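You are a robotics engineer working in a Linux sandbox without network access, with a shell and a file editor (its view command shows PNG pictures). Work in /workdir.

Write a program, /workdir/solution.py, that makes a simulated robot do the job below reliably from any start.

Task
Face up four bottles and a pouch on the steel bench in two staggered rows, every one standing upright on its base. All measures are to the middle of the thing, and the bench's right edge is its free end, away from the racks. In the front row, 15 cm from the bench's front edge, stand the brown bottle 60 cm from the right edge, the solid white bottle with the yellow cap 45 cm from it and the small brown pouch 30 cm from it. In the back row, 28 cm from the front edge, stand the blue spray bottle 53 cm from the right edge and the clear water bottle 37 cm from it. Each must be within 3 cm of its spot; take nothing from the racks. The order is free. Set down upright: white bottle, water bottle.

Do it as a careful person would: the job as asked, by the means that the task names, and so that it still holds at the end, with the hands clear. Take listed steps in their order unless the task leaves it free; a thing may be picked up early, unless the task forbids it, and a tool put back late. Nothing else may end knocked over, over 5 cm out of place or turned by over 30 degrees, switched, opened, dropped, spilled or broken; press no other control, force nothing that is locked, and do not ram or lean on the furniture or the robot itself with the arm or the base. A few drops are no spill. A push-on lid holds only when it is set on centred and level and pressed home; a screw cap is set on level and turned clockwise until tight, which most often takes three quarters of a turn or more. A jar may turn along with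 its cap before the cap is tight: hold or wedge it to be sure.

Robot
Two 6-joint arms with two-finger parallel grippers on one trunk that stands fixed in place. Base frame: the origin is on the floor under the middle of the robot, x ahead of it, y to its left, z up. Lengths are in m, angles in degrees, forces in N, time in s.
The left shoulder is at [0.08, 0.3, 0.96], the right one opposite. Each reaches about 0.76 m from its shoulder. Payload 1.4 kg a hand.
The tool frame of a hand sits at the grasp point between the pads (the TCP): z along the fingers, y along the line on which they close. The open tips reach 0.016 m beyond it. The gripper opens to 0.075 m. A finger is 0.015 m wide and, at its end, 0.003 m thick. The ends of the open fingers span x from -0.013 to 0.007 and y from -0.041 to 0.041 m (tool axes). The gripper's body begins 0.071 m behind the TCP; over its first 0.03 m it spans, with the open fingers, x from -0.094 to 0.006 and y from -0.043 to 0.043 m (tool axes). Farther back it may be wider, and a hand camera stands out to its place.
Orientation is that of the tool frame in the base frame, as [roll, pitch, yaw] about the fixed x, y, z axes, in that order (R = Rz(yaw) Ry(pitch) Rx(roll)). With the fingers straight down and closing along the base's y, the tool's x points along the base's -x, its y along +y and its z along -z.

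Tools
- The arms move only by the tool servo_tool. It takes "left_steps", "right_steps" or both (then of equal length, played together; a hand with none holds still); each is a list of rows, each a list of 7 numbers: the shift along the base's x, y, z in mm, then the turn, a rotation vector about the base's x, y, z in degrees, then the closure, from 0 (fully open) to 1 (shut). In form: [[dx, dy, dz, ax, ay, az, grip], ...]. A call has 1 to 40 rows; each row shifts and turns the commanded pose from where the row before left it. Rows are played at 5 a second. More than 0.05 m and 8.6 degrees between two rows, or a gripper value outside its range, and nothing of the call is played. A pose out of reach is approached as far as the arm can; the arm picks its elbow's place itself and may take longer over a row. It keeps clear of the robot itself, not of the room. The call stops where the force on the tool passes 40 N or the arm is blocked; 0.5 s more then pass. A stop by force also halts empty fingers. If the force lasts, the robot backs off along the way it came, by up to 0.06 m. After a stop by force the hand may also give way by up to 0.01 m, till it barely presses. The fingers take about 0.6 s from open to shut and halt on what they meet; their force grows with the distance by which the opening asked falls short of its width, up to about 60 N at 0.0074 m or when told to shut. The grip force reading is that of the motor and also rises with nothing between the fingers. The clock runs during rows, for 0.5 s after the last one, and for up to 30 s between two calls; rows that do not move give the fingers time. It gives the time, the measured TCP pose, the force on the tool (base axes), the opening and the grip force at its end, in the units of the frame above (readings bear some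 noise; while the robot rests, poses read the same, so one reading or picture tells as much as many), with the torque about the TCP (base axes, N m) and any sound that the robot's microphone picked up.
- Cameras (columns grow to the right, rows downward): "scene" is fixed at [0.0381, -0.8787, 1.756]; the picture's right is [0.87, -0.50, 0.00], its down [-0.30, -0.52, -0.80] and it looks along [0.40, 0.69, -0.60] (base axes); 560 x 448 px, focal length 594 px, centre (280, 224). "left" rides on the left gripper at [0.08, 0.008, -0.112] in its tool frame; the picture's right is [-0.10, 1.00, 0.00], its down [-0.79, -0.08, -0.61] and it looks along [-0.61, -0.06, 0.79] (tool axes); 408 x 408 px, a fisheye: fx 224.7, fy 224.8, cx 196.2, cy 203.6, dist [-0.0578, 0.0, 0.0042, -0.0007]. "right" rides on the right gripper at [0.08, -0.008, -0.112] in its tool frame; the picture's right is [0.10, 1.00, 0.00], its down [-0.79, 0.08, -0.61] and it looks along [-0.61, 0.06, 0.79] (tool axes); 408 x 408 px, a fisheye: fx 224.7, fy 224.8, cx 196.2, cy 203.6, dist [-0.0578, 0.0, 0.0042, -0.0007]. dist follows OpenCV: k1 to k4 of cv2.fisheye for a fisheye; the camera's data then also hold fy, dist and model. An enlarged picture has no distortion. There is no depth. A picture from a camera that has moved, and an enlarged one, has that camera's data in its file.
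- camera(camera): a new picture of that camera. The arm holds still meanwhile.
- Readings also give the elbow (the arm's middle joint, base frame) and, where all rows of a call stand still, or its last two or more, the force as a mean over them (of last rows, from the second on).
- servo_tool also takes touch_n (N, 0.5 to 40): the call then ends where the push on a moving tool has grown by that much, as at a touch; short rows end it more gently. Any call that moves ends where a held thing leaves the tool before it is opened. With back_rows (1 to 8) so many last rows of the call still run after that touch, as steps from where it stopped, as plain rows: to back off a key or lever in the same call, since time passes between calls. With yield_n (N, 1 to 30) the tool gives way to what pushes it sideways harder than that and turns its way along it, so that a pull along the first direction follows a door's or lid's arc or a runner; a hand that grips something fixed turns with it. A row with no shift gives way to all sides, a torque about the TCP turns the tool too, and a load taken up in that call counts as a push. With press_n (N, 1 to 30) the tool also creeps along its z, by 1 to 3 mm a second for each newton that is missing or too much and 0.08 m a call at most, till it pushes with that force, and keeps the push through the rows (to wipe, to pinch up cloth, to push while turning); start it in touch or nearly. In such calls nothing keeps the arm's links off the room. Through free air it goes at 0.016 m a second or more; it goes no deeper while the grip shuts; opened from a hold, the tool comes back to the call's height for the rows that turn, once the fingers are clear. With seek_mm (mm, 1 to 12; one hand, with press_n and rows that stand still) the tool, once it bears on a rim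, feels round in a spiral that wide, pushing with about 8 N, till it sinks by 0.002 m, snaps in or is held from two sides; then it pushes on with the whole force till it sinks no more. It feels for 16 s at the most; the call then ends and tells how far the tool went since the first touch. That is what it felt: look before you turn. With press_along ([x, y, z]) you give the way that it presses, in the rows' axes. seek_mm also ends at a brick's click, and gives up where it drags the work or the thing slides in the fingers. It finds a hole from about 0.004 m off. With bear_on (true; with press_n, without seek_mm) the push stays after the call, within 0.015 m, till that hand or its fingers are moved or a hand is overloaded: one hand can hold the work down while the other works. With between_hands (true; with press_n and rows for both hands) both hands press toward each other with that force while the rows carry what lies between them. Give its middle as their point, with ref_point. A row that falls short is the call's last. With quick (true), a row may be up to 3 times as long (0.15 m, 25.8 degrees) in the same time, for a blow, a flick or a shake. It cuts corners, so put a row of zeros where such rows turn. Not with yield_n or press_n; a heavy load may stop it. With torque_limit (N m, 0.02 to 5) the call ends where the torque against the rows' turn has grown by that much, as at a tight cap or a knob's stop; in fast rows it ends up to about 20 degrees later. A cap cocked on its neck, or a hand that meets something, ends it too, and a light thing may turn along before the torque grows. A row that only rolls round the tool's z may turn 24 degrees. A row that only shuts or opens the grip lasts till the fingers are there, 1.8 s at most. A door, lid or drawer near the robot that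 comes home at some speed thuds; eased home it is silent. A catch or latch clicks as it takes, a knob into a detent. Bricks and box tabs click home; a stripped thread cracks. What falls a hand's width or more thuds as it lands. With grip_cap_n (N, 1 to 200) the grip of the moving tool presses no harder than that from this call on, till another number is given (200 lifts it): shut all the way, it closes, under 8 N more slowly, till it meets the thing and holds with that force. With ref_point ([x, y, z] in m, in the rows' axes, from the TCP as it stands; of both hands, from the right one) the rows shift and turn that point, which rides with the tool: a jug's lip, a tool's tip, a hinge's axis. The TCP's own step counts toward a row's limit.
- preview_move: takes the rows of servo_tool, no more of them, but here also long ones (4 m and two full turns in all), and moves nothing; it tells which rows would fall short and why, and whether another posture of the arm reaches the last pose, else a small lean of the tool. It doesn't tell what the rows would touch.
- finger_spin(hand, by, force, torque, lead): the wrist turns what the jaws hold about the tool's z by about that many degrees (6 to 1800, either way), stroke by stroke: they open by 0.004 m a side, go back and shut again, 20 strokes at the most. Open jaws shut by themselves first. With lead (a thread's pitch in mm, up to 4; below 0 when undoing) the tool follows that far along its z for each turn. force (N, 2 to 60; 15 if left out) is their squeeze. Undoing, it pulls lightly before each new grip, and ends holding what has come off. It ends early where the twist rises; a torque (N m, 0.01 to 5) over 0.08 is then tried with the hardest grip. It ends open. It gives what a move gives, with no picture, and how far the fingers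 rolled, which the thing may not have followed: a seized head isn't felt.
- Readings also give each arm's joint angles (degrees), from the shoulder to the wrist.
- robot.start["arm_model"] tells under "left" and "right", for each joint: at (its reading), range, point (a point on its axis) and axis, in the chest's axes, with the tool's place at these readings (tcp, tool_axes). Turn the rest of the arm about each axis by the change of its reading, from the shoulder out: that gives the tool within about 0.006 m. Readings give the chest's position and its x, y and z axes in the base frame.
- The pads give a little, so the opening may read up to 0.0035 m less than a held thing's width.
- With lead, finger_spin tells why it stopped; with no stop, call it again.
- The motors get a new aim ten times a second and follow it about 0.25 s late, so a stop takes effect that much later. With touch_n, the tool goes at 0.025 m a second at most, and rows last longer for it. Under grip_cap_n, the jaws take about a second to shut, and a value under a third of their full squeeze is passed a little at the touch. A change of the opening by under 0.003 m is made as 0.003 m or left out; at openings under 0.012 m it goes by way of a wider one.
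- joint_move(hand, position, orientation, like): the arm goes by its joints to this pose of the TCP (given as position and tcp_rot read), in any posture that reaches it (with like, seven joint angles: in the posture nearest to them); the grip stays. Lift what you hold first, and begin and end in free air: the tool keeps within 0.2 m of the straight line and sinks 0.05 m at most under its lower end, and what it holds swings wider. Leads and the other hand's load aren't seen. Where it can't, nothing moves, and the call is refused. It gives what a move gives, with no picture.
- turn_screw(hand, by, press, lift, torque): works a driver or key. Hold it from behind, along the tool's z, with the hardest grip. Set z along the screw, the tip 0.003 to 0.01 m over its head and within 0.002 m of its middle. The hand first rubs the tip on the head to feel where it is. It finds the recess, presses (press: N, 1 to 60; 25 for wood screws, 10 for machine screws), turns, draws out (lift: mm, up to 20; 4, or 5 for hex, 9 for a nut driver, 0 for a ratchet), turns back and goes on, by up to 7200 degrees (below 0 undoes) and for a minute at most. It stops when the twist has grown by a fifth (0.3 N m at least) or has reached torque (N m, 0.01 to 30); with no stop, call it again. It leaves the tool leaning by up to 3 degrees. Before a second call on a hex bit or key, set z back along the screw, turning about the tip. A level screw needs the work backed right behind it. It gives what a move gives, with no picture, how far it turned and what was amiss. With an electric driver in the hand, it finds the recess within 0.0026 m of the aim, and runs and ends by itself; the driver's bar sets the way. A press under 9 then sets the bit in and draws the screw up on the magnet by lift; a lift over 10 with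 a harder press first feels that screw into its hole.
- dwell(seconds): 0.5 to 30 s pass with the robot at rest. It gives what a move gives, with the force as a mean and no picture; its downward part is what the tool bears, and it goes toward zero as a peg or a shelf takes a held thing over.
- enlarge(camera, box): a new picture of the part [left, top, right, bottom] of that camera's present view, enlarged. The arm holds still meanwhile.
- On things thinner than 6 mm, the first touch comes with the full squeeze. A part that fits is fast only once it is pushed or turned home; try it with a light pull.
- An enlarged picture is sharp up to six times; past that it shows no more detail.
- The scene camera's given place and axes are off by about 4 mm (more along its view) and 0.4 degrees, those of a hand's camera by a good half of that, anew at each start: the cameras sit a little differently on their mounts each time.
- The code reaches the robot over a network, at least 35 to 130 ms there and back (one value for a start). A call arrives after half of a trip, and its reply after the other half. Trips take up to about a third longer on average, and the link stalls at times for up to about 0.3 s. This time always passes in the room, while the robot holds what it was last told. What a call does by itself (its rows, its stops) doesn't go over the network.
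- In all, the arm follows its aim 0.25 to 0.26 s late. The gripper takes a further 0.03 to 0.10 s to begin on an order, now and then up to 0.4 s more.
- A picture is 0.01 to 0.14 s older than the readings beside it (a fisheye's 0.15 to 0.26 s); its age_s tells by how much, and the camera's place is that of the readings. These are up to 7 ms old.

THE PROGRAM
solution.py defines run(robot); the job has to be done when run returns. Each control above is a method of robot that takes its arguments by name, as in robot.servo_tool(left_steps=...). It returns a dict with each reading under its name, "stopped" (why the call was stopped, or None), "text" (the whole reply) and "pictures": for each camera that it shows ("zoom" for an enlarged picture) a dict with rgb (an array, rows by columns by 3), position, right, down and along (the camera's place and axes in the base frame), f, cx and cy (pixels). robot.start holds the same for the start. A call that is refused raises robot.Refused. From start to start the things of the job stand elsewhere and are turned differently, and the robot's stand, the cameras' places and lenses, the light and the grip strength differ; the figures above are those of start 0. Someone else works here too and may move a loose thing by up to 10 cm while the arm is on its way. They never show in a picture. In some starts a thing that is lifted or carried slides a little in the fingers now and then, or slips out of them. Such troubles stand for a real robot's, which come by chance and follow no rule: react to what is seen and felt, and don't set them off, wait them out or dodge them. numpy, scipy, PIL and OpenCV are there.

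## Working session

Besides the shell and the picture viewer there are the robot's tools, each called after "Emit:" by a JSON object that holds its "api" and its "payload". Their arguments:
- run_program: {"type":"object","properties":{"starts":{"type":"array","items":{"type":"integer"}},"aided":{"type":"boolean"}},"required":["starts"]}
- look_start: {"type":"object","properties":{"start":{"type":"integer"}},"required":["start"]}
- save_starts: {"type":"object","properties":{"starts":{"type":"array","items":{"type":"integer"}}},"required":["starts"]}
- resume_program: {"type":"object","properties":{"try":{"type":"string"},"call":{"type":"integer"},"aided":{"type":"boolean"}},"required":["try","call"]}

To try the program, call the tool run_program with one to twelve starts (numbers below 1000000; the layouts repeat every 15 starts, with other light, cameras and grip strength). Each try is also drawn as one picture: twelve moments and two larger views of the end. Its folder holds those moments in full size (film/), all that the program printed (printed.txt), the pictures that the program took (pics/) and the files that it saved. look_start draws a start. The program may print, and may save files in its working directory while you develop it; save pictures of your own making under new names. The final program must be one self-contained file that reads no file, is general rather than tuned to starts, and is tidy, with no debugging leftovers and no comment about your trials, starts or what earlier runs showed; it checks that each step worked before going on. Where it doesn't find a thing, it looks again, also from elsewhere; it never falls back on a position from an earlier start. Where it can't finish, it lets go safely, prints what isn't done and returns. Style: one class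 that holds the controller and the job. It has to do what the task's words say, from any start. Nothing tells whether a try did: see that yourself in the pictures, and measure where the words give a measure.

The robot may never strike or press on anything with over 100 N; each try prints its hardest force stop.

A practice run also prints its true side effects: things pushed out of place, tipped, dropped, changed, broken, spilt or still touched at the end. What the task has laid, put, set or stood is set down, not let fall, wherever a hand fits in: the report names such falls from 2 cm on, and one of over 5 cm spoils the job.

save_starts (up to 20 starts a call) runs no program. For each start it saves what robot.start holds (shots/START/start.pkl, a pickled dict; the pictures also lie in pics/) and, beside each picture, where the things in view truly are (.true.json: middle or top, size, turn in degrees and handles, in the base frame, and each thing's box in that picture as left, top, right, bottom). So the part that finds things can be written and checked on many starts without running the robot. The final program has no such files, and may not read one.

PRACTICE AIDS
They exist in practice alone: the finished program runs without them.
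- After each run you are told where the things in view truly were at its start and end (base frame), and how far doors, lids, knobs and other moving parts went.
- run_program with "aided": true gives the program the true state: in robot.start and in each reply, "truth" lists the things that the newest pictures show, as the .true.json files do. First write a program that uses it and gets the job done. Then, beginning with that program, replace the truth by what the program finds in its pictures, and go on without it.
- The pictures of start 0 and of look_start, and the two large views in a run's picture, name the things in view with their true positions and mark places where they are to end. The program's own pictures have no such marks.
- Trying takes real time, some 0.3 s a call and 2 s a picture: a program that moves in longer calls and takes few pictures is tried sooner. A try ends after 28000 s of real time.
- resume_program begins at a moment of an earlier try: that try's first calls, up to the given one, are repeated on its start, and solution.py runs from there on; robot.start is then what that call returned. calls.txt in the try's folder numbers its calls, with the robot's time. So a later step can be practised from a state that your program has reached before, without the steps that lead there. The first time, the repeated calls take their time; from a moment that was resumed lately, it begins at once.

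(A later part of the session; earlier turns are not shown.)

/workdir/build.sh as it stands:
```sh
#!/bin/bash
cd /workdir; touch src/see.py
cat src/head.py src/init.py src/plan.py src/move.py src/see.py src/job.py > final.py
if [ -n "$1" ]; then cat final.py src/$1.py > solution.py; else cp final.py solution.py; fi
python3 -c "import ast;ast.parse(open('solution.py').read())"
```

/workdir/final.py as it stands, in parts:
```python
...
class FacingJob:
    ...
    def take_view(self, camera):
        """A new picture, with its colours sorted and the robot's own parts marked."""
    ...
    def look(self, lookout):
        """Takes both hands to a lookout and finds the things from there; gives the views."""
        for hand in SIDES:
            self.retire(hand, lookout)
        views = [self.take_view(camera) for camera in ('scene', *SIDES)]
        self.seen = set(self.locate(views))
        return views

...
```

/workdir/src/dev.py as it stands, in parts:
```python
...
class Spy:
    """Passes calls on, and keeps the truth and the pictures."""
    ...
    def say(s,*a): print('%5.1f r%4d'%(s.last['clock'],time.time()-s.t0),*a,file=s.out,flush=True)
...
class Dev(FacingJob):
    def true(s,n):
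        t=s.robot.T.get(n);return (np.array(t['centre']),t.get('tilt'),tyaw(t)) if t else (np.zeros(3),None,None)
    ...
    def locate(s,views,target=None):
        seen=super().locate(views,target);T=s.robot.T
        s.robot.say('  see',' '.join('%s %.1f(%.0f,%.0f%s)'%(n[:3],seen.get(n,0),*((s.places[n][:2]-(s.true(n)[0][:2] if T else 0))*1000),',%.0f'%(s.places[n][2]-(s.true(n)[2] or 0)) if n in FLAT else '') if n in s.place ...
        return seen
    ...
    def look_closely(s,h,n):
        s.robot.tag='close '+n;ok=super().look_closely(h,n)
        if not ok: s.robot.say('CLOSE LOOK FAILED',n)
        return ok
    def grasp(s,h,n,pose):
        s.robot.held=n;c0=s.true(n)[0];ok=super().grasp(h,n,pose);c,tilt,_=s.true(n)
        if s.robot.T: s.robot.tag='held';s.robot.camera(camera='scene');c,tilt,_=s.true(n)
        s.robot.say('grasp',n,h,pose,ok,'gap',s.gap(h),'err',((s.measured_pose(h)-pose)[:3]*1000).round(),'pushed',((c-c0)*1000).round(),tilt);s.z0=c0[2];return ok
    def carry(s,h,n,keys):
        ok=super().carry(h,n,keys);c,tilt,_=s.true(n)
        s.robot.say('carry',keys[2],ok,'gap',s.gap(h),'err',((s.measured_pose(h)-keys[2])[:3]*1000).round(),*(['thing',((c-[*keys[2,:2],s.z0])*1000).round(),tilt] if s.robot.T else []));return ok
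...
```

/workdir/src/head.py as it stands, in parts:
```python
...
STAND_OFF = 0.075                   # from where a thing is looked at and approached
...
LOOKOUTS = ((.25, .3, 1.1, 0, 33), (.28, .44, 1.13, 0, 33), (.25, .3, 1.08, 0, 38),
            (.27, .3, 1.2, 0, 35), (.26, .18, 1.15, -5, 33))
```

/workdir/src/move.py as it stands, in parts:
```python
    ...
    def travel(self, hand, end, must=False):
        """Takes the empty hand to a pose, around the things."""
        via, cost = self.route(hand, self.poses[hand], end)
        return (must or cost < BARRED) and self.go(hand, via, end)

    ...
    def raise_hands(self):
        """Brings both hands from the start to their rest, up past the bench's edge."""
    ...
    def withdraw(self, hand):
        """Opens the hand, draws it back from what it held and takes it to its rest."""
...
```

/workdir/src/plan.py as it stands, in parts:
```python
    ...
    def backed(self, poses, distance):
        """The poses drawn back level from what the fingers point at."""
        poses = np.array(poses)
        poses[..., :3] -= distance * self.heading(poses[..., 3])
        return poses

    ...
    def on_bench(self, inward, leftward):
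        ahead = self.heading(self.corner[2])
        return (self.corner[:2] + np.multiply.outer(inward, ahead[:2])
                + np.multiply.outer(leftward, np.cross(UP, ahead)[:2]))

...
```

Emit:
{"api": "run_program", "payload": {"starts": [20,45,46,47,48,49,51,52], "aided": true}}

```text
start 20: the program ran to its end; ended at 340 s after 176 calls; force stops 0; side effects: none; picture: runs/019_start20/film.png
truly, at the start (base frame, m): pine disinfectant bottle middle [0.655, 0.032, 0.992], turned -90.0 degrees; bench front strip top [0.44, 0.215, 0.9], turned -90.0 degrees; fabric whitener bottle middle [0.655, -0.108, 0.998], turned -90.0 degrees; glass cleaner spray bottle middle [0.626, 0.165, 1.02], turned 0.0 degrees; stock bench top [0.828, 0.215, 0.9], turned -90.0 degrees; water bottle middle [0.645, -0.28, 1.006], turned 55.0 degrees; small wool wash pouch middle [0.497, -0.264, 1.007], turned 0.0 degrees; spray trigger middle [0.593, 0.165, 1.1], turned to -0.0 degrees (shut 0.0, open 20.0); cream cap middle [0.655, 0.032, 1.079], turned -90.0 degrees
truly, at the end (base frame, m): pine disinfectant bottle middle [0.454, 0.124, 0.992], turned -90.0 degrees; bench front strip top [0.44, 0.215, 0.9], turned -90.0 degrees; fabric whitener bottle middle [0.461, -0.018, 0.998], turned -89.0 degrees; glass cleaner spray bottle middle [0.59, 0.054, 1.02], turned -53.0 degrees; stock bench top [0.828, 0.215, 0.9], turned -90.0 degrees; water bottle middle [0.595, -0.109, 1.006], turned 70.0 degrees; small wool wash pouch middle [0.477, -0.173, 1.007]; cream cap middle [0.454, 0.124, 1.079], turned -90.0 degrees; yellow cap middle [0.461, -0.018, 1.089], turned -89.0 degrees; spray trigger middle [0.57, 0.081, 1.1], turned to -0.0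 degrees (shut 0.0, open 20.0); lid middle [0.595, -0.109, 1.11], turned 70.0 degrees
truly, parts that move: spray trigger turns from 0 (shut) to 20 (open) degrees: -0 at the start, -0 to -0 on the way, -0 at the end; printer power switch turns from 8 (shut) to -8 (open) degrees: 8 at the start, 8 to 8 on the way, 8 at the end; green print key slides from 0 (shut) to 4 (open) mm: -0 at the start, -0 to -0 on the way, -0 at the end; printer lid turns from 0 (shut) to 100 (open) degrees: -0 at the start, -0 to -0 on the way, -0 at the end; price checker switch turns from 8 (shut) to -8 (open) degrees: -8 at the start, -8 to -8 on the way, -8 at the end
Done: the brown bottle stands 0.6 cm from its spot.
Done: the white bottle stands 0.8 cm from its spot.
Done: the pouch stands 1.4 cm from its spot.
Done: the spray bottle stands 0.1 cm from its spot.
Done: the water bottle stands 0.6 cm from its spot.
true misses {'brown': [-6.0, -1.0], 'white': [1.0, 7.0], 'pouch': [17.0, 2.0], 'spray': [-0.0, -1.0], 'water': [5.0, -4.0]}

start 45: the program ran to its end; ended at 254 s after 120 calls; force stops 0; side effects: none; picture: runs/019_start45/film.png
truly, at the start (base frame, m): pine disinfectant bottle middle [0.705, 0.12, 0.992], turned -90.0 degrees; bench front strip top [0.49, 0.315, 0.9], turned -90.0 degrees; fabric whitener bottle middle [0.705, -0.02, 0.998], turned -90.0 degrees; glass cleaner spray bottle middle [0.665, 0.28, 1.02], turned 0.0 degrees; water bottle middle [0.699, -0.179, 1.006], turned -86.0 degrees; small wool wash pouch middle [0.52, -0.191, 1.007], turned 0.0 degrees; spray trigger middle [0.632, 0.28, 1.1], turned to -0.0 degrees (shut 0.0, open 20.0); left cupboard door middle [0.397, 0.261, 0.499], turned to 0.0 degrees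 (shut 0.0, open 100.0); right cupboard door middle [0.397, -0.131, 0.499], turned to 0.0 degrees (shut 0.0, open 100.0)
truly, at the end (base frame, m): pine disinfectant bottle middle [0.5, 0.214, 0.992], turned -90.0 degrees; bench front strip top [0.49, 0.315, 0.9], turned -90.0 degrees; fabric whitener bottle middle [0.504, 0.061, 0.998], turned -90.0 degrees; glass cleaner spray bottle middle [0.636, 0.143, 1.02], turned 13.0 degrees; stock bench top [0.879, 0.315, 0.9], turned -90.0 degrees; water bottle middle [0.642, -0.011, 1.006], turned -71.0 degrees; small wool wash pouch middle [0.517, -0.071, 1.007]; cream cap middle [0.5, 0.214, 1.079], turned -90.0 degrees; yellow cap middle [0.504, 0.061, 1.089], turned -90.0 degrees; spray trigger middle [0.603, 0.135, 1.1], turned to -0.0 degrees (shut 0.0, open 20.0)
truly, parts that move: spray trigger turns from 0 (shut) to 20 (open) degrees: -0 at the start, -0 to -0 on the way, -0 at the end; left cupboard door turns from 0 (shut) to 100 (open) degrees: 0 at the start, 0 to 0 on the way, 0 at the end; right cupboard door turns from 0 (shut) to 100 (open) degrees: 0 at the start, 0 to 0 on the way, 0 at the end; price checker switch turns from 8 (shut) to -8 (open) degrees: -8 at the start, -8 to -8 on the way, -8 at the end; printer power switch turns from 8 (shut) to -8 (open) degrees: 8 at the start, 8 to 8 on the way, 8 at the end; green print key slides from 0 (shut) to 4 (open) mm: -0 at the start, -0 to -0 on the way, -0 at the end; printer lid turns from 0 (shut) to 100 (open) degrees: -0 at the start, -0 to -0 on the way, -0 at the end; kitchen scale tare button slides from 0 (shut) to 2 (open) mm: -0 at the start, -0 to -0 on the way, -0 at the end
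Done: the brown bottle stands 0.7 cm from its spot.
Done: the white bottle stands 1.1 cm from its spot.
Done: the pouch stands 1.0 cm from its spot.
Done: the spray bottle stands 0.9 cm from its spot.
Done: the water bottle stands 0.7 cm from its spot.
true misses {'brown': [-10.0, -11.0], 'white': [-6.0, -14.0], 'pouch': [7.0, 4.0], 'spray': [-4.0, -12.0], 'water': [2.0, -6.0]}

start 46: the program ran to its end; ended at 312 s after 148 calls; force stops 0; side effects: none; picture: runs/019_start46/film.png
truly, at the start (base frame, m): pine disinfectant bottle middle [0.639, -0.03, 0.992], turned -90.0 degrees; bench front strip top [0.44, 0.165, 0.9], turned -90.0 degrees; fabric whitener bottle middle [0.639, -0.17, 0.998], turned -90.0 degrees; glass cleaner spray bottle middle [0.608, 0.126, 1.02], turned 0.0 degrees; water bottle middle [0.637, -0.324, 1.006], turned 162.0 degrees; small wool wash pouch middle [0.499, -0.333, 1.007], turned 0.0 degrees; spray trigger middle [0.575, 0.126, 1.1], turned to -0.0 degrees (shut 0.0, open 20.0); microfibre cloth middle [0.442, 0.663, 0.903], its own corners [[0.331, 0.778, 0.903], [0.326, 0.56, 0.904], [0.546, 0.553, 0.903], [0.551, 0.771, 0.904]], 100% lying open; lid middle [0.637, -0.324, 1.11], turned 162.0 degrees; top bench drawer middle [0.49, 0.557, 0.744], slid to 0.0 (shut 0.0, open 0.4)
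truly, at the end (base frame, m): pine disinfectant bottle middle [0.451, 0.071, 0.992], turned -90.0 degrees; bench front strip top [0.44, 0.165, 0.9], turned -90.0 degrees; fabric whitener bottle middle [0.458, -0.078, 0.998], turned -90.0 degrees; glass cleaner spray bottle middle [0.596, 0.003, 1.02], turned 9.0 degrees; stock bench top [0.828, 0.165, 0.9], turned -90.0 degrees; water bottle middle [0.592, -0.156, 1.006], turned 162.0 degrees; small wool wash pouch middle [0.472, -0.22, 1.007]; yellow cap middle [0.458, -0.078, 1.089], turned -90.0 degrees; cream cap middle [0.451, 0.071, 1.079], turned -90.0 degrees; lid middle [0.592, -0.156, 1.11], turned 162.0 degrees; spray trigger middle [0.563, -0.003, 1.1], turned to -0.0 degrees (shut 0.0, open 20.0)
truly, parts that move: spray trigger turns from 0 (shut) to 20 (open) degrees: -0 at the start, -0 to -0 on the way, -0 at the end; top bench drawer slides from 0 (shut) to 400 (open) mm: 0 at the start, 0 to 0 on the way, 0 at the end; kitchen scale tare button slides from 0 (shut) to 2 (open) mm: -0 at the start, -0 to -0 on the way, -0 at the end; printer power switch turns from 8 (shut) to -8 (open) degrees: 8 at the start, 8 to 8 on the way, 8 at the end; green print key slides from 0 (shut) to 4 (open) mm: -0 at the start, -0 to -0 on the way, -0 at the end; printer lid turns from 0 (shut) to 100 (open) degrees: -0 at the start, -0 to -0 on the way, -0 at the end
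Done: the brown bottle stands 0.7 cm from its spot.
Done: the white bottle stands 0.2 cm from its spot.
Done: the pouch stands 1.6 cm from its spot.
Done: the spray bottle stands 1.1 cm from its spot.
Done: the water bottle stands 0.5 cm from its spot.
true misses {'brown': [-9.0, -4.0], 'white': [-2.0, -3.0], 'pouch': [12.0, 5.0], 'spray': [6.0, -2.0], 'water': [2.0, -1.0]}

start 47: the program ran to its end; ended at 243 s after 120 calls; force stops 0; side effects: none; picture: runs/019_start47/film.png
truly, at the start (base frame, m): pine disinfectant bottle middle [0.705, 0.137, 0.992], turned -90.0 degrees; bench front strip top [0.49, 0.315, 0.9], turned -90.0 degrees; fabric whitener bottle middle [0.705, -0.003, 0.998], turned -90.0 degrees; glass cleaner spray bottle middle [0.663, 0.263, 1.02], turned 0.0 degrees; water bottle middle [0.68, -0.178, 1.006], turned -75.0 degrees; small wool wash pouch middle [0.506, -0.17, 1.007], turned 0.0 degrees; spray trigger middle [0.63, 0.263, 1.1], turned to -0.0 degrees (shut 0.0, open 20.0); left cupboard door middle [0.397, 0.261, 0.499], turned to 0.0 degrees (shut 0.0, open 100.0); right cupboard door middle [0.397, -0.131, 0.499], turned to 0.0 degrees (shut 0.0, open 100.0)
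truly, at the end (base frame, m): pine disinfectant bottle middle [0.497, 0.217, 0.992], turned -90.0 degrees; bench front strip top [0.49, 0.315, 0.9], turned -90.0 degrees; fabric whitener bottle middle [0.501, 0.065, 0.998], turned -90.0 degrees; glass cleaner spray bottle middle [0.635, 0.145, 1.02], turned 11.0 degrees; stock bench top [0.879, 0.315, 0.9], turned -90.0 degrees; water bottle middle [0.633, -0.011, 1.006], turned -60.0 degrees; small wool wash pouch middle [0.519, -0.071, 1.007]; cream cap middle [0.497, 0.217, 1.079], turned -90.0 degrees; yellow cap middle [0.501, 0.065, 1.089], turned -90.0 degrees; spray trigger middle [0.602, 0.138, 1.1], turned to -0.0 degrees (shut 0.0, open 20.0)
truly, parts that move: spray trigger turns from 0 (shut) to 20 (open) degrees: -0 at the start, -0 to -0 on the way, -0 at the end; left cupboard door turns from 0 (shut) to 100 (open) degrees: 0 at the start, 0 to 0 on the way, 0 at the end; right cupboard door turns from 0 (shut) to 100 (open) degrees: 0 at the start, 0 to 0 on the way, 0 at the end; price checker switch turns from 8 (shut) to -8 (open) degrees: -8 at the start, -8 to -8 on the way, -8 at the end; printer power switch turns from 8 (shut) to -8 (open) degrees: 8 at the start, 8 to 8 on the way, 8 at the end; green print key slides from 0 (shut) to 4 (open) mm: -0 at the start, -0 to -0 on the way, -0 at the end; printer lid turns from 0 (shut) to 100 (open) degrees: -0 at the start, -0 to -0 on the way, -0 at the end; kitchen scale tare button slides from 0 (shut) to 2 (open) mm: -0 at the start, -0 to -0 on the way, -0 at the end
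Done: the brown bottle stands 0.8 cm from its spot.
Done: the white bottle stands 0.8 cm from its spot.
Done: the pouch stands 1.0 cm from its spot.
Done: the spray bottle stands 0.7 cm from its spot.
Done: the water bottle stands 0.4 cm from its spot.
true misses {'brown': [-13.0, -8.0], 'white': [-9.0, -10.0], 'pouch': [9.0, 4.0], 'spray': [-5.0, -10.0], 'water': [-7.0, -6.0]}

start 48: the program ran to its end; ended at 338 s after 162 calls; force stops 0; side effects: none; picture: runs/019_start48/film.png
truly, at the start (base frame, m): pine disinfectant bottle middle [0.686, 0.02, 0.992], turned -90.0 degrees; bench front strip top [0.49, 0.215, 0.9], turned -90.0 degrees; fabric whitener bottle middle [0.686, -0.12, 0.998], turned -90.0 degrees; glass cleaner spray bottle middle [0.663, 0.192, 1.02], turned 0.0 degrees; stock bench top [0.879, 0.215, 0.9], turned -90.0 degrees; water bottle middle [0.682, -0.278, 1.006], turned -65.0 degrees; small wool wash pouch middle [0.525, -0.272, 1.007], turned 0.0 degrees; right cupboard door middle [0.397, -0.231, 0.499], turned to 0.0 degrees (shut 0.0, open 100.0); spray trigger middle [0.63, 0.192, 1.1], turned to -0.0 degrees (shut 0.0, open 20.0); top bench drawer middle [0.54, 0.607, 0.744], slid to 0.0 (shut 0.0, open 0.4); left cupboard door middle [0.397, 0.161, 0.499], turned to 0.0 degrees (shut 0.0, open 100.0); lid middle [0.682, -0.278, 1.11], turned -65.0 degrees
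truly, at the end (base frame, m): pine disinfectant bottle middle [0.506, 0.118, 0.992], turned -90.0 degrees; bench front strip top [0.49, 0.215, 0.9], turned -90.0 degrees; fabric whitener bottle middle [0.507, -0.029, 0.998], turned -89.0 degrees; glass cleaner spray bottle middle [0.638, 0.05, 1.02], turned 1.0 degrees; stock bench top [0.879, 0.215, 0.9], turned -90.0 degrees; water bottle middle [0.645, -0.109, 1.006], turned -35.0 degrees; small wool wash pouch middle [0.523, -0.17, 1.006]; cream cap middle [0.506, 0.118, 1.079], turned -90.0 degrees; yellow cap middle [0.507, -0.029, 1.089], turned -89.0 degrees; spray trigger middle [0.604, 0.05, 1.1], turned to -0.0 degrees (shut 0.0, open 20.0); lid middle [0.645, -0.109, 1.11], turned -35.0 degrees
truly, parts that move: right cupboard door turns from 0 (shut) to 100 (open) degrees: 0 at the start, 0 to 0 on the way, 0 at the end; spray trigger turns from 0 (shut) to 20 (open) degrees: -0 at the start, -0 to -0 on the way, -0 at the end; top bench drawer slides from 0 (shut) to 400 (open) mm: 0 at the start, 0 to 0 on the way, 0 at the end; left cupboard door turns from 0 (shut) to 100 (open) degrees: 0 at the start, 0 to 0 on the way, 0 at the end; printer power switch turns from 8 (shut) to -8 (open) degrees: 8 at the start, 8 to 8 on the way, 8 at the end; green print key slides from 0 (shut) to 4 (open) mm: -0 at the start, -0 to -0 on the way, -0 at the end; price checker switch turns from 8 (shut) to -8 (open) degrees: -8 at the start, -8 to -8 on the way, -8 at the end; kitchen scale tare button slides from 0 (shut) to 2 (open) mm: -0 at the start, -0 to -0 on the way, -0 at the end
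Done: the brown bottle stands 0.6 cm from its spot.
Done: the white bottle stands 0.6 cm from its spot.
Done: the pouch stands 0.6 cm from its spot.
Done: the spray bottle stands 0.4 cm from its spot.
Done: the water bottle stands 0.5 cm from its spot.
true misses {'brown': [-4.0, -7.0], 'white': [-3.0, -4.0], 'pouch': [13.0, 5.0], 'spray': [-2.0, -5.0], 'water': [5.0, -4.0]}

start 49: the program ran to its end; ended at 361 s after 176 calls; force stops 0; side effects: none; picture: runs/019_start49/film.png
truly, at the start (base frame, m): pine disinfectant bottle middle [0.705, 0.02, 0.992], turned -90.0 degrees; bench front strip top [0.49, 0.215, 0.9], turned -90.0 degrees; fabric whitener bottle middle [0.705, -0.12, 0.998], turned -90.0 degrees; glass cleaner spray bottle middle [0.678, 0.19, 1.02], turned 0.0 degrees; stock bench top [0.879, 0.215, 0.9], turned -90.0 degrees; water bottle middle [0.68, -0.293, 1.006], turned -96.0 degrees; small wool wash pouch middle [0.551, -0.282, 1.007], turned 0.0 degrees; right cupboard door middle [0.397, -0.231, 0.499], turned to 0.0 degrees (shut 0.0, open 100.0); top bench drawer middle [0.54, 0.607, 0.744], slid to 0.0 (shut 0.0, open 0.4); spray trigger middle [0.645, 0.19, 1.1], turned to -0.0 degrees (shut 0.0, open 20.0); left cupboard door middle [0.397, 0.161, 0.499], turned to 0.0 degrees (shut 0.0, open 100.0); lid middle [0.68, -0.293, 1.11], turned -96.0 degrees
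truly, at the end (base frame, m): pine disinfectant bottle middle [0.501, 0.128, 0.992], turned -89.0 degrees; bench front strip top [0.49, 0.215, 0.9], turned -90.0 degrees; fabric whitener bottle middle [0.51, -0.023, 0.998], turned -89.0 degrees; glass cleaner spray bottle middle [0.635, 0.064, 1.02], turned 12.0 degrees; stock bench top [0.879, 0.215, 0.9], turned -90.0 degrees; water bottle middle [0.641, -0.109, 1.006], turned -67.0 degrees; small wool wash pouch middle [0.527, -0.181, 1.007]; cream cap middle [0.501, 0.128, 1.079], turned -89.0 degrees; yellow cap middle [0.51, -0.023, 1.089], turned -89.0 degrees; lid middle [0.641, -0.109, 1.11], turned -67.0 degrees; spray trigger middle [0.602, 0.057, 1.1], turned to -0.0 degrees (shut 0.0, open 20.0)
truly, parts that move: right cupboard door turns from 0 (shut) to 100 (open) degrees: 0 at the start, 0 to 0 on the way, 0 at the end; top bench drawer slides from 0 (shut) to 400 (open) mm: 0 at the start, 0 to 0 on the way, 0 at the end; spray trigger turns from 0 (shut) to 20 (open) degrees: -0 at the start, -0 to -0 on the way, -0 at the end; left cupboard door turns from 0 (shut) to 100 (open) degrees: 0 at the start, 0 to 0 on the way, 0 at the end; price checker switch turns from 8 (shut) to -8 (open) degrees: -8 at the start, -8 to -8 on the way, -8 at the end; printer power switch turns from 8 (shut) to -8 (open) degrees: 8 at the start, 8 to 8 on the way, 8 at the end; green print key slides from 0 (shut) to 4 (open) mm: -0 at the start, -0 to -0 on the way, -0 at the end; printer lid turns from 0 (shut) to 100 (open) degrees: -0 at the start, -0 to -0 on the way, -0 at the end
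Done: the brown bottle stands 0.6 cm from its spot.
Done: the white bottle stands 0.2 cm from its spot.
Done: the pouch stands 1.6 cm from its spot.
Done: the spray bottle stands 0.6 cm from its spot.
Done: the water bottle stands 0.5 cm from its spot.
true misses {'brown': [-9.0, 3.0], 'white': [0.0, 2.0], 'pouch': [17.0, -6.0], 'spray': [-5.0, 9.0], 'water': [1.0, -4.0]}

start 51: the program ran to its end; ended at 261 s after 134 calls; force stops 0; side effects: none; picture: runs/019_start51/film.png
truly, at the start (base frame, m): pine disinfectant bottle middle [0.668, 0.07, 0.992], turned -90.0 degrees; bench front strip top [0.44, 0.265, 0.9], turned -90.0 degrees; fabric whitener bottle middle [0.668, -0.07, 0.998], turned -90.0 degrees; glass cleaner spray bottle middle [0.617, 0.241, 1.02], turned 0.0 degrees; stock bench top [0.828, 0.265, 0.9], turned -90.0 degrees; water bottle middle [0.634, -0.22, 1.006], turned 85.0 degrees; small wool wash pouch middle [0.489, -0.219, 1.007], turned 0.0 degrees; spray trigger middle [0.584, 0.241, 1.1], turned to -0.0 degrees (shut 0.0, open 20.0); cream cap middle [0.668, 0.07, 1.079], turned -90.0 degrees
truly, at the end (base frame, m): pine disinfectant bottle middle [0.45, 0.172, 0.992], turned -90.0 degrees; bench front strip top [0.44, 0.265, 0.9], turned -90.0 degrees; fabric whitener bottle middle [0.458, 0.02, 0.998], turned -89.0 degrees; glass cleaner spray bottle middle [0.599, 0.098, 1.02], turned -55.0 degrees; stock bench top [0.828, 0.265, 0.9], turned -90.0 degrees; water bottle middle [0.589, -0.058, 1.006], turned 100.0 degrees; small wool wash pouch middle [0.472, -0.118, 1.007]; cream cap middle [0.45, 0.172, 1.079], turned -90.0 degrees; yellow cap middle [0.458, 0.02, 1.089], turned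 -89.0 degrees; spray trigger middle [0.579, 0.126, 1.1], turned to -0.0 degrees (shut 0.0, open 20.0); lid middle [0.589, -0.058, 1.11], turned 100.0 degrees
truly, parts that move: spray trigger turns from 0 (shut) to 20 (open) degrees: -0 at the start, -0 to -0 on the way, -0 at the end; printer power switch turns from 8 (shut) to -8 (open) degrees: 8 at the start, 8 to 8 on the way, 8 at the end; green print key slides from 0 (shut) to 4 (open) mm: -0 at the start, -0 to -0 on the way, -0 at the end; kitchen scale tare button slides from 0 (shut) to 2 (open) mm: -0 at the start, -0 to -0 on the way, -0 at the end; printer lid turns from 0 (shut) to 100 (open) degrees: -0 at the start, -0 to -0 on the way, -0 at the end; price checker switch turns from 8 (shut) to -8 (open) degrees: -8 at the start, -8 to -8 on the way, -8 at the end
Done: the brown bottle stands 0.7 cm from its spot.
Done: the white bottle stands 0.1 cm from its spot.
Done: the pouch stands 1.5 cm from its spot.
Done: the spray bottle stands 1.2 cm from its spot.
Done: the water bottle stands 0.1 cm from its spot.
true misses {'brown': [-10.0, -3.0], 'white': [-2.0, -5.0], 'pouch': [12.0, 7.0], 'spray': [9.0, -7.0], 'water': [-1.0, -3.0]}

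start 52: the program ran to its end; ended at 443 s after 218 calls; force stops 0; side effects: none; picture: runs/019_start52/film.png
truly, at the start (base frame, m): pine disinfectant bottle middle [0.655, 0.052, 0.992], turned -90.0 degrees; bench front strip top [0.44, 0.265, 0.9], turned -90.0 degrees; fabric whitener bottle middle [0.655, -0.088, 0.998], turned -90.0 degrees; glass cleaner spray bottle middle [0.605, 0.252, 1.02], turned 0.0 degrees; water bottle middle [0.634, -0.227, 1.006], turned 34.0 degrees; small wool wash pouch middle [0.456, -0.245, 1.007], turned 0.0 degrees; spray trigger middle [0.572, 0.252, 1.1], turned to -0.0 degrees (shut 0.0, open 20.0); cream cap middle [0.655, 0.052, 1.079], turned -90.0 degrees
truly, at the end (base frame, m): pine disinfectant bottle middle [0.458, 0.175, 0.992], turned -88.0 degrees; bench front strip top [0.44, 0.265, 0.9], turned -90.0 degrees; fabric whitener bottle middle [0.449, 0.023, 0.998], turned -92.0 degrees; glass cleaner spray bottle middle [0.588, 0.107, 1.02], turned -2.0 degrees; stock bench top [0.828, 0.265, 0.9], turned -90.0 degrees; water bottle middle [0.583, -0.055, 1.006], turned 35.0 degrees; small wool wash pouch middle [0.465, -0.122, 1.007]; cream cap middle [0.458, 0.175, 1.079], turned -88.0 degrees; yellow cap middle [0.449, 0.023, 1.089], turned -92.0 degrees; spray trigger middle [0.554, 0.108, 1.1], turned to -0.0 degrees (shut 0.0, open 20.0); lid middle [0.583, -0.055, 1.11], turned 35.0 degrees
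truly, parts that move: spray trigger turns from 0 (shut) to 20 (open) degrees: -0 at the start, -0 to -0 on the way, -0 at the end; printer power switch turns from 8 (shut) to -8 (open) degrees: 8 at the start, 8 to 8 on the way, 8 at the end; green print key slides from 0 (shut) to 4 (open) mm: -0 at the start, -0 to -0 on the way, -0 at the end; kitchen scale tare button slides from 0 (shut) to 2 (open) mm: -0 at the start, -0 to -0 on the way, -0 at the end; printer lid turns from 0 (shut) to 100 (open) degrees: -0 at the start, -0 to -0 on the way, -0 at the end
Done: the brown bottle stands 0.2 cm from its spot.
Done: the white bottle stands 0.6 cm from its spot.
Done: the pouch stands 1.3 cm from its spot.
Done: the spray bottle stands 0.5 cm from its spot.
Done: the water bottle stands 0.3 cm from its spot.
true misses {'brown': [-2.0, -0.0], 'white': [-11.0, -2.0], 'pouch': [5.0, 3.0], 'spray': [-2.0, 2.0], 'water': [-7.0, -0.0]}
```

```bash
cd /workdir; cp -r src bak/src_019; cat > summ.sh <<'E'
#!/bin/bash
# summ.sh RUN: unusual lines and pouch moves
for d in runs/$1_start*; do echo "== $d $(grep -c ' moved ' $d/log.txt) moves; $(grep corner $d/log.txt | cut -c13-)"; grep -E "STOPPED|MOVED|reach|thud|sound|FAILED|False|UNSEEN" $d/log.txt | cut -c1-190; done
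E
chmod +x summ.sh; ./summ.sh 019; for d in runs/019_start*; do echo $d; grep -E "(grasp|moved) pouch" -A1 $d/log.txt | grep -E "pouch|carry" | grep -v plan | awk '{$1="";$2="";print}' | sed -e 's/ *[0-9]* grasp pouch right/g/; s/True gap [0-9.]*//; s/None//; s/moved pouch True//; s/ *[0-9]* carry/c/' | tr -s ' ' | paste - - - | cut -c1-220; done
```

```text
== runs/019_start20 11 moves; corner [ 0.315 -0.475  0.726] [ 0.31  -0.475  0.   ] scene [-0.   0.  -0.3  1.1 -2.5  2.3]
138.4 r 370   see bro 0.5(-2,3) whi 0.0(-1,2) pou 0.7(-2,-1,5) spr 0.5(-2,4,-8) wat 1.3(-0,3) r[1,2,4,-1,1,-3] UNSEEN {'white bottle'}
203.1 r 524 STOPPED stopped in row 7 (right hand): the held thing left the tool; the commanded pose is now the measured one
203.1 r 524 carry [ 0.461 -0.173  1.1    4.787 24.   ] False gap 0.0 err [26.  7. 72.] thing [40.  7.  0.] None
208.4 r 534 moved pouch False off [38.  8.] None -2
227.1 r 585 STOPPED stopped in row 7 (right hand): the held thing left the tool; the commanded pose is now the measured one
227.1 r 585 carry [ 0.461 -0.173  1.1    1.742 24.   ] False gap 0.0 err [42. 12. 81.] thing [48. 16.  0.] None
232.4 r 595 moved pouch False off [50. 15.] None 1
239.6 r 613   see bro 0.0(-1,4) whi 0.8(-1,1) pou 1.0(-3,-1,6) spr 0.7(-3,3,-2) wat 0.8(-1,2) r[0,1,2,-3,2,-4] UNSEEN {'brown bottle'}
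264.7 r 679   see bro 0.0(-1,4) whi 1.2(-1,1) pou 1.0(-2,0,7) spr 1.1(-2,3,2) wat 0.8(-1,2) r[1,1,1,-3,3,-4] UNSEEN {'brown bottle'}
== runs/019_start45 7 moves; corner [ 0.361 -0.38  -0.003] [ 0.36  -0.375  0.   ] scene [ 0.  -0.  -0.1  1.6  0.5  1. ]
== runs/019_start46 9 moves; corner [ 0.316 -0.529  0.976] [ 0.31  -0.525  0.   ] scene [ 0.  -0.1  0.1  3.2 -0.1  2.6]
== runs/019_start47 7 moves; corner [ 0.364 -0.379  0.324] [ 0.36  -0.375  0.   ] scene [-0.  -0.1 -0.1  2.4 -0.8 -1.4]
== runs/019_start48 10 moves; corner [ 0.366 -0.481  0.558] [ 0.36  -0.475  0.   ] scene [-0.2 -0.1 -0.3  1.7 -1.  -0.1]
237.8 r1291   see bro 0.7(-1,2) whi 0.0(-1,-1) pou 0.6(-2,-3,4) spr 1.0(-2,0,-5) wat 0.8(-0,-1) r[-4,0,0,-1,-3,-14] UNSEEN {'white bottle'}
292.3 r1470   see bro 0.0(-1,1) whi 0.6(-3,-1) pou 0.9(-1,-2,8) spr 0.8(-2,-0,-2) wat 0.6(0,-2) r[-5,2,2,-9,-4,-6] UNSEEN {'brown bottle'}
== runs/019_start49 11 moves; corner [ 0.356 -0.475  0.057] [ 0.36  -0.475  0.   ] scene [-0.  -0.4 -0.1  1.1 -1.5  1.2]
147.9 r 351   see bro 0.9(-1,-2) whi 1.6(-3,-2) pou 0.0(-12,4,-0) spr 1.1(-2,-3,1) wat 0.5(-4,-1) r[-1,3,2,-1,-5,-5] UNSEEN {'pouch'}
244.1 r 537 STOPPED stopped in row 7 (right hand): the held thing left the tool; the commanded pose is now the measured one
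244.1 r 537 carry [ 0.506 -0.174  1.1   12.296 24.   ] False gap 0.0 err [  -8. -200.   64.] thing [   8. -214.    0.] None
249.7 r 546 moved pouch False off [  10. -213.] None 10
== runs/019_start51 8 moves; corner [ 0.317 -0.433  0.504] [ 0.31  -0.425  0.   ] scene [-0.2 -0.3  0.   0.5  0.1  0.9]
== runs/019_start52 14 moves; corner [ 0.299 -0.43  -1.074] [ 0.31  -0.425  0.   ] scene [-0.  -0.4  0.   1.3 -0.4  1. ]
 52.6 r 175   see bro 1.5(4,-11) whi 1.4(4,-13) pou 0.0(1,1,-5) spr 0.9(5,-8,1) wat 0.7(3,-14) r[0,-3,1,-4,-9,14] UNSEEN {'pouch'}
120.9 r 333   see bro 1.6(4,-10) whi 0.0(3,-6) pou 0.6(1,5,2) spr 0.6(4,-7,-4) wat 1.0(3,-14) l[-2,2,0,6,-5,-8] UNSEEN {'white bottle'}
394.7 r1135   see bro 0.3(3,-4) whi 0.0(2,-6) pou 0.7(4,8,6) spr 1.1(5,-8,1) wat 0.7(4,-9) l[-4,3,2,3,-9,-7] UNSEEN {'white bottle'}
runs/019_start20
g [ 0.491 -0.264 1.1 -3.42 24. ] err [ 2. -1. 3.] pushed [-3. 1. 0.] 	c [ 0.434 -0.374 1.1 -3.42 24. ] err [ 1. 1. -0.] thing [ 3. 4. -1.] 	 347 off [6. 5.] -9
g [ 0.438 -0.37 1.1 -3.679 24. ] err [-0. -0. -2.] pushed [0. 0. 0.] 	c [ 0.461 -0.173 1.1 -3.679 24. ] err [-2. -0. -4.] thing [14. 1. -1.] 	 481 off [20. 1.] -1
g [ 0.481 -0.171 1.1 4.787 24. ] err [2. 1. 2.] pushed [0. 1. 0.] 	 534 moved pouch False off [38. 8.] -2	g [ 0.498 -0.163 1.1 1.742 24. ] err [2. 1. 1.] pushed [0. 0. 0.] 
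 595 moved pouch False off [50. 15.] 1	g [ 0.508 -0.159 1.1 -3.012 24. ] err [1. 1. 2.] pushed [-1. -2. 0.] 	c [ 0.461 -0.173 1.1 -3.012 24. ] err [ 1. 2. -7.] thing [16. 2. 1.] 
 658 off [31. 6.] -14	g [ 0.49 -0.167 1.1 -12.519 40. ] err [ 0. 0. -1.] pushed [ 0. -1. 1.] 	c [ 0.461 -0.173 1.1 -12.519 40. ] err [6. 5. 1.] thing [11. 2. 0.] 
 711 off [16. 0.] -18		
runs/019_start45
g [ 0.515 -0.202 1.1 -4.4 24. ] err [ 1. -0. 2.] pushed [-4. 2. 0.] 	c [ 0.481 -0.28 1.1 -4.4 24. ] err [ 2. 1. -1.] thing [ 3. 19. 0.] 	 476 off [ 6. 22.] -3
g [ 0.487 -0.268 1.1 0.013 32. ] err [0. 0. 0.] pushed [0. 1. 0.] 	c [ 0.511 -0.08 1.1 0.013 32. ] err [ 2. -0. -3.] thing [5. 7. 0.] 	 608 off [6. 9.] 2
runs/019_start46
g [ 0.504 -0.317 1.1 0.207 24. ] err [ 2. -0. 4.] pushed [-4. -2. 0.] 	c [ 0.434 -0.427 1.1 0.207 24. ] err [ 2. -1. 2.] thing [ 8. -19. 0.] 	 387 off [ 20. -18.] 0
g [ 0.46 -0.438 1.1 1.645 24. ] err [ 1. -1. 1.] pushed [ 0. -2. 0.] 	c [ 0.461 -0.226 1.1 1.645 24. ] err [ 2. -0. 2.] thing [ 19. -10. -1.] 	 611 off [38. -5.] 0
g [ 0.504 -0.229 1.1 6.243 24. ] err [2. 1. 3.] pushed [0. 0. 0.] 	c [ 0.461 -0.226 1.1 6.243 24. ] err [5. 1. 5.] thing [8. 1. 0.] 	 661 off [17. 5.] 0
g [ 0.482 -0.218 1.1 4.992 24. ] err [1. 1. 3.] pushed [1. 0. 0.] 	c [ 0.461 -0.226 1.1 4.992 24. ] err [4. 3. 5.] thing [ 5. 3. -1.] 	 725 off [11. 6.] 0
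runs/019_start47
g [ 0.498 -0.171 1.1 -4.34 24. ] err [2. 2. 2.] pushed [-5. -2. 0.] 	c [ 0.484 -0.279 1.1 -4.34 24. ] err [0. 0. 2.] thing [ 4. -6. -1.] 	 385 off [ 7. -10.] 7
g [ 0.483 -0.291 1.1 5.897 24. ] err [2. 0. 2.] pushed [-1. -3. 0.] 	c [ 0.512 -0.079 1.1 5.897 24. ] err [-1. 2. -2.] thing [ 6. 2. -1.] 	 553 off [7. 8.] 2
runs/019_start48
g [ 0.52 -0.275 1.1 -4.132 24. ] err [2. 0. 1.] pushed [-4. 2. 0.] 	c [ 0.485 -0.379 1.1 -4.132 24. ] err [-0. 1. -6.] thing [25. 8. 1.] 	 791 off [50. 16.] -1
g [ 0.531 -0.368 1.1 4.403 24. ] err [ 1. -0. 1.] pushed [-1. -4. 0.] 	c [ 0.513 -0.179 1.1 4.403 24. ] err [-3. -1. -2.] thing [17. -4. 0.] 	 off [33. -6.] -12
g [ 0.545 -0.187 1.1 -4.893 24. ] err [ 0. -0. 1.] pushed [-1. 0. 1.] 	c [ 0.513 -0.179 1.1 -4.893 24. ] err [ 1. 2. -4.] thing [16. 4. 0.] 	 off [30. 4.] -6
g [ 0.543 -0.179 1.1 1.971 24. ] err [3. 0. 2.] pushed [-1. 0. 0.] 	c [ 0.513 -0.179 1.1 1.971 24. ] err [3. 2. 4.] thing [5. 7. 0.] 	 off [10. 9.] -7
runs/019_start49
g [ 0.538 -0.277 1.1 2.21 24. ] err [ 1. -0. 2.] pushed [-4. 0. 0.] 	c [ 0.476 -0.374 1.1 2.21 24. ] err [ 2. -2. -2.] thing [17. -6. 0.] 	 445 off [22. -9.] 3
g [ 0.489 -0.374 1.1 12.296 24. ] err [ 1. -1. 1.] pushed [ 1. -2. 0.] 	 546 moved pouch False off [ 10. -213.] 10	g [ 0.508 -0.376 1.1 13.564 24. ] err [ 2. -1. 1.] pushed [ 1. -3. 0.] 
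c [ 0.506 -0.174 1.1 13.564 24. ] err [ 1. -0. 2.] thing [ 14. -16. -1.] 	 618 off [ 19. -17.] 26	g [ 0.519 -0.184 1.1 29.306 24. ] err [ 2. -0. 4.] pushed [ 0. -1. 0.] 
c [ 0.506 -0.174 1.1 29.306 24. ] err [ 3. -0. 0.] thing [16. -8. 0.] 	 667 off [24. -7.] 39	g [ 0.521 -0.172 1.1 38.283 24. ] err [2. 1. 0.] pushed [ 2. -2. 0.] 
c [ 0.506 -0.174 1.1 38.283 24. ] err [4. 0. 2.] thing [19. -8. 0.] 	 730 off [24. -6.] 37	g [ 0.522 -0.174 1.1 36.483 24. ] err [ 2. -0. -0.] pushed [ 2. -3. 0.] 
c [ 0.506 -0.174 1.1 36.483 24. ] err [ 4. -1. -1.] thing [18. -8. 0.] 	 813 off [21. -7.] 39	
runs/019_start51
g [ 0.486 -0.225 1.1 -3.486 24. ] err [1. 0. 2.] pushed [-4. -1. 0.] 	c [ 0.436 -0.332 1.1 -3.486 24. ] err [4. 1. 4.] thing [ 0. 6. -1.] 	 332 off [-2. 8.] -2
g [ 0.435 -0.329 1.1 4.401 24. ] err [ 0. -0. 3.] pushed [1. 0. 0.] 	c [ 0.464 -0.131 1.1 4.401 24. ] err [0. 2. 6.] thing [21. 11. 0.] 	 449 off [43. 15.] 8
g [ 0.51 -0.12 1.1 11.621 24. ] err [1. 1. 2.] pushed [0. 0. 0.] 	c [ 0.464 -0.131 1.1 11.621 24. ] err [3. 1. 1.] thing [7. 7. 0.] 	 515 off [17. 11.] 15
g [ 0.484 -0.128 1.1 19.212 24. ] err [3. 0. 6.] pushed [ 0. -1. -1.] 	c [ 0.464 -0.131 1.1 19.212 24. ] err [2. 1. 1.] thing [ 2. 11. -1.] 	 572 off [ 8. 13.] 17
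runs/019_start52
g [ 0.456 -0.244 1.1 -4.44 24. ] err [ 1. 1. -0.] pushed [-3. -1. 0.] 	c [ 0.421 -0.333 1.1 -4.44 24. ] err [-0. 0. -3.] thing [-2. -6. 0.] 	 424 off [ 1. -8.] -2
g [ 0.427 -0.335 1.1 -8.669 40. ] err [ 2. -0. 2.] pushed [-1. -5. 0.] 	c [ 0.454 -0.133 1.1 -8.669 40. ] err [ 1. 3. -3.] thing [ 1. -6. 0.] 	 551 off [ 9. -8.] -8
g [ 0.467 -0.15 1.1 -9.581 40. ] err [ 2. 2. -1.] pushed [ 1. -2. 0.] 	c [ 0.421 -0.333 1.1 -9.581 40. ] err [ 0. 2. -4.] thing [ 2. -4. 0.] 	 619 off [ 9. -7.] -7
g [ 0.434 -0.334 1.1 -3.639 32. ] err [ 3. -0. 1.] pushed [ 0. -5. 0.] 	c [ 0.454 -0.133 1.1 -3.639 32. ] err [4. 1. 1.] thing [ 4. -6. -1.] 	 725 off [ 8. -8.] -5
g [ 0.466 -0.147 1.1 -1.988 24. ] err [3. 1. 2.] pushed [ 0. -3. 0.] 	c [ 0.454 -0.133 1.1 -1.988 24. ] err [ 2. 2. -3.] thing [15. 4. 0.] 	 778 off [25. 8.] 6
g [ 0.482 -0.132 1.1 9.154 24. ] err [-0. 0. 1.] pushed [ 0. -2. 0.] 	c [ 0.454 -0.133 1.1 9.154 24. ] err [ 1. 2. -5.] thing [5. 8. 0.] 	 867 off [11. 11.] 11
```

```bash
cd /workdir && cat src/dev.py > src/exp1.py && cat >> src/exp1.py <<'E'
def run(robot):
    spy=Spy(robot);J=Dev(spy);n='pouch';h='right'
    J.raise_hands();J.look(LOOKOUTS[0]);J.corner=spy.corner
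    rng=np.random.default_rng(int(abs(robot.start['right_position'][0]*1e5+spy.corner[1]*1e3)))
    C=[(o,p) for o in (0,.008,.016) for p in (24,40)]*2;rng.shuffle(C)
    spots=[J.on_bench(.12,.10),J.on_bench(.14,.24)]
    for k,(off,pitch) in enumerate(C):
        spot=spots[k%2];pl=J.places[n];yaw=np.clip(pl[2],-15,15)
        keys=np.array([[*pl[:2],1.1,yaw,pitch],[*(pl[:2]+spot)/2,1.1,yaw/2,pitch],[*spot,1.1,0,pitch]],float)
        J.travel(h,J.backed(keys[0],STAND_OFF),True);J.look_closely(h,n)
        keys[:2,:2]+=np.outer([1,.5],J.places[n][:2]-keys[0,:2]);c0=J.true(n)[0]
        see=(J.places[n][:2]-c0[:2])*1000;keys=J.backed(keys,off)
        ok=J.grasp(h,n,keys[0]) and J.carry(h,n,keys)
        J.places[n]=np.append(spot,0.);J.withdraw(h);spy.held=None;spy.log.clear()
        J.locate([J.take_view(c) for c in ('scene',h)]);c,_,y=J.true(n)
        spy.say('RESULT',off,pitch,int(ok),*see.round(),*((c[:2]-spot)*1000).round(),y,round(J.places[n][2]),round(c[2],3))
        if c[2]<.98: break
E
./build.sh exp1
```

```text
(no output)
```

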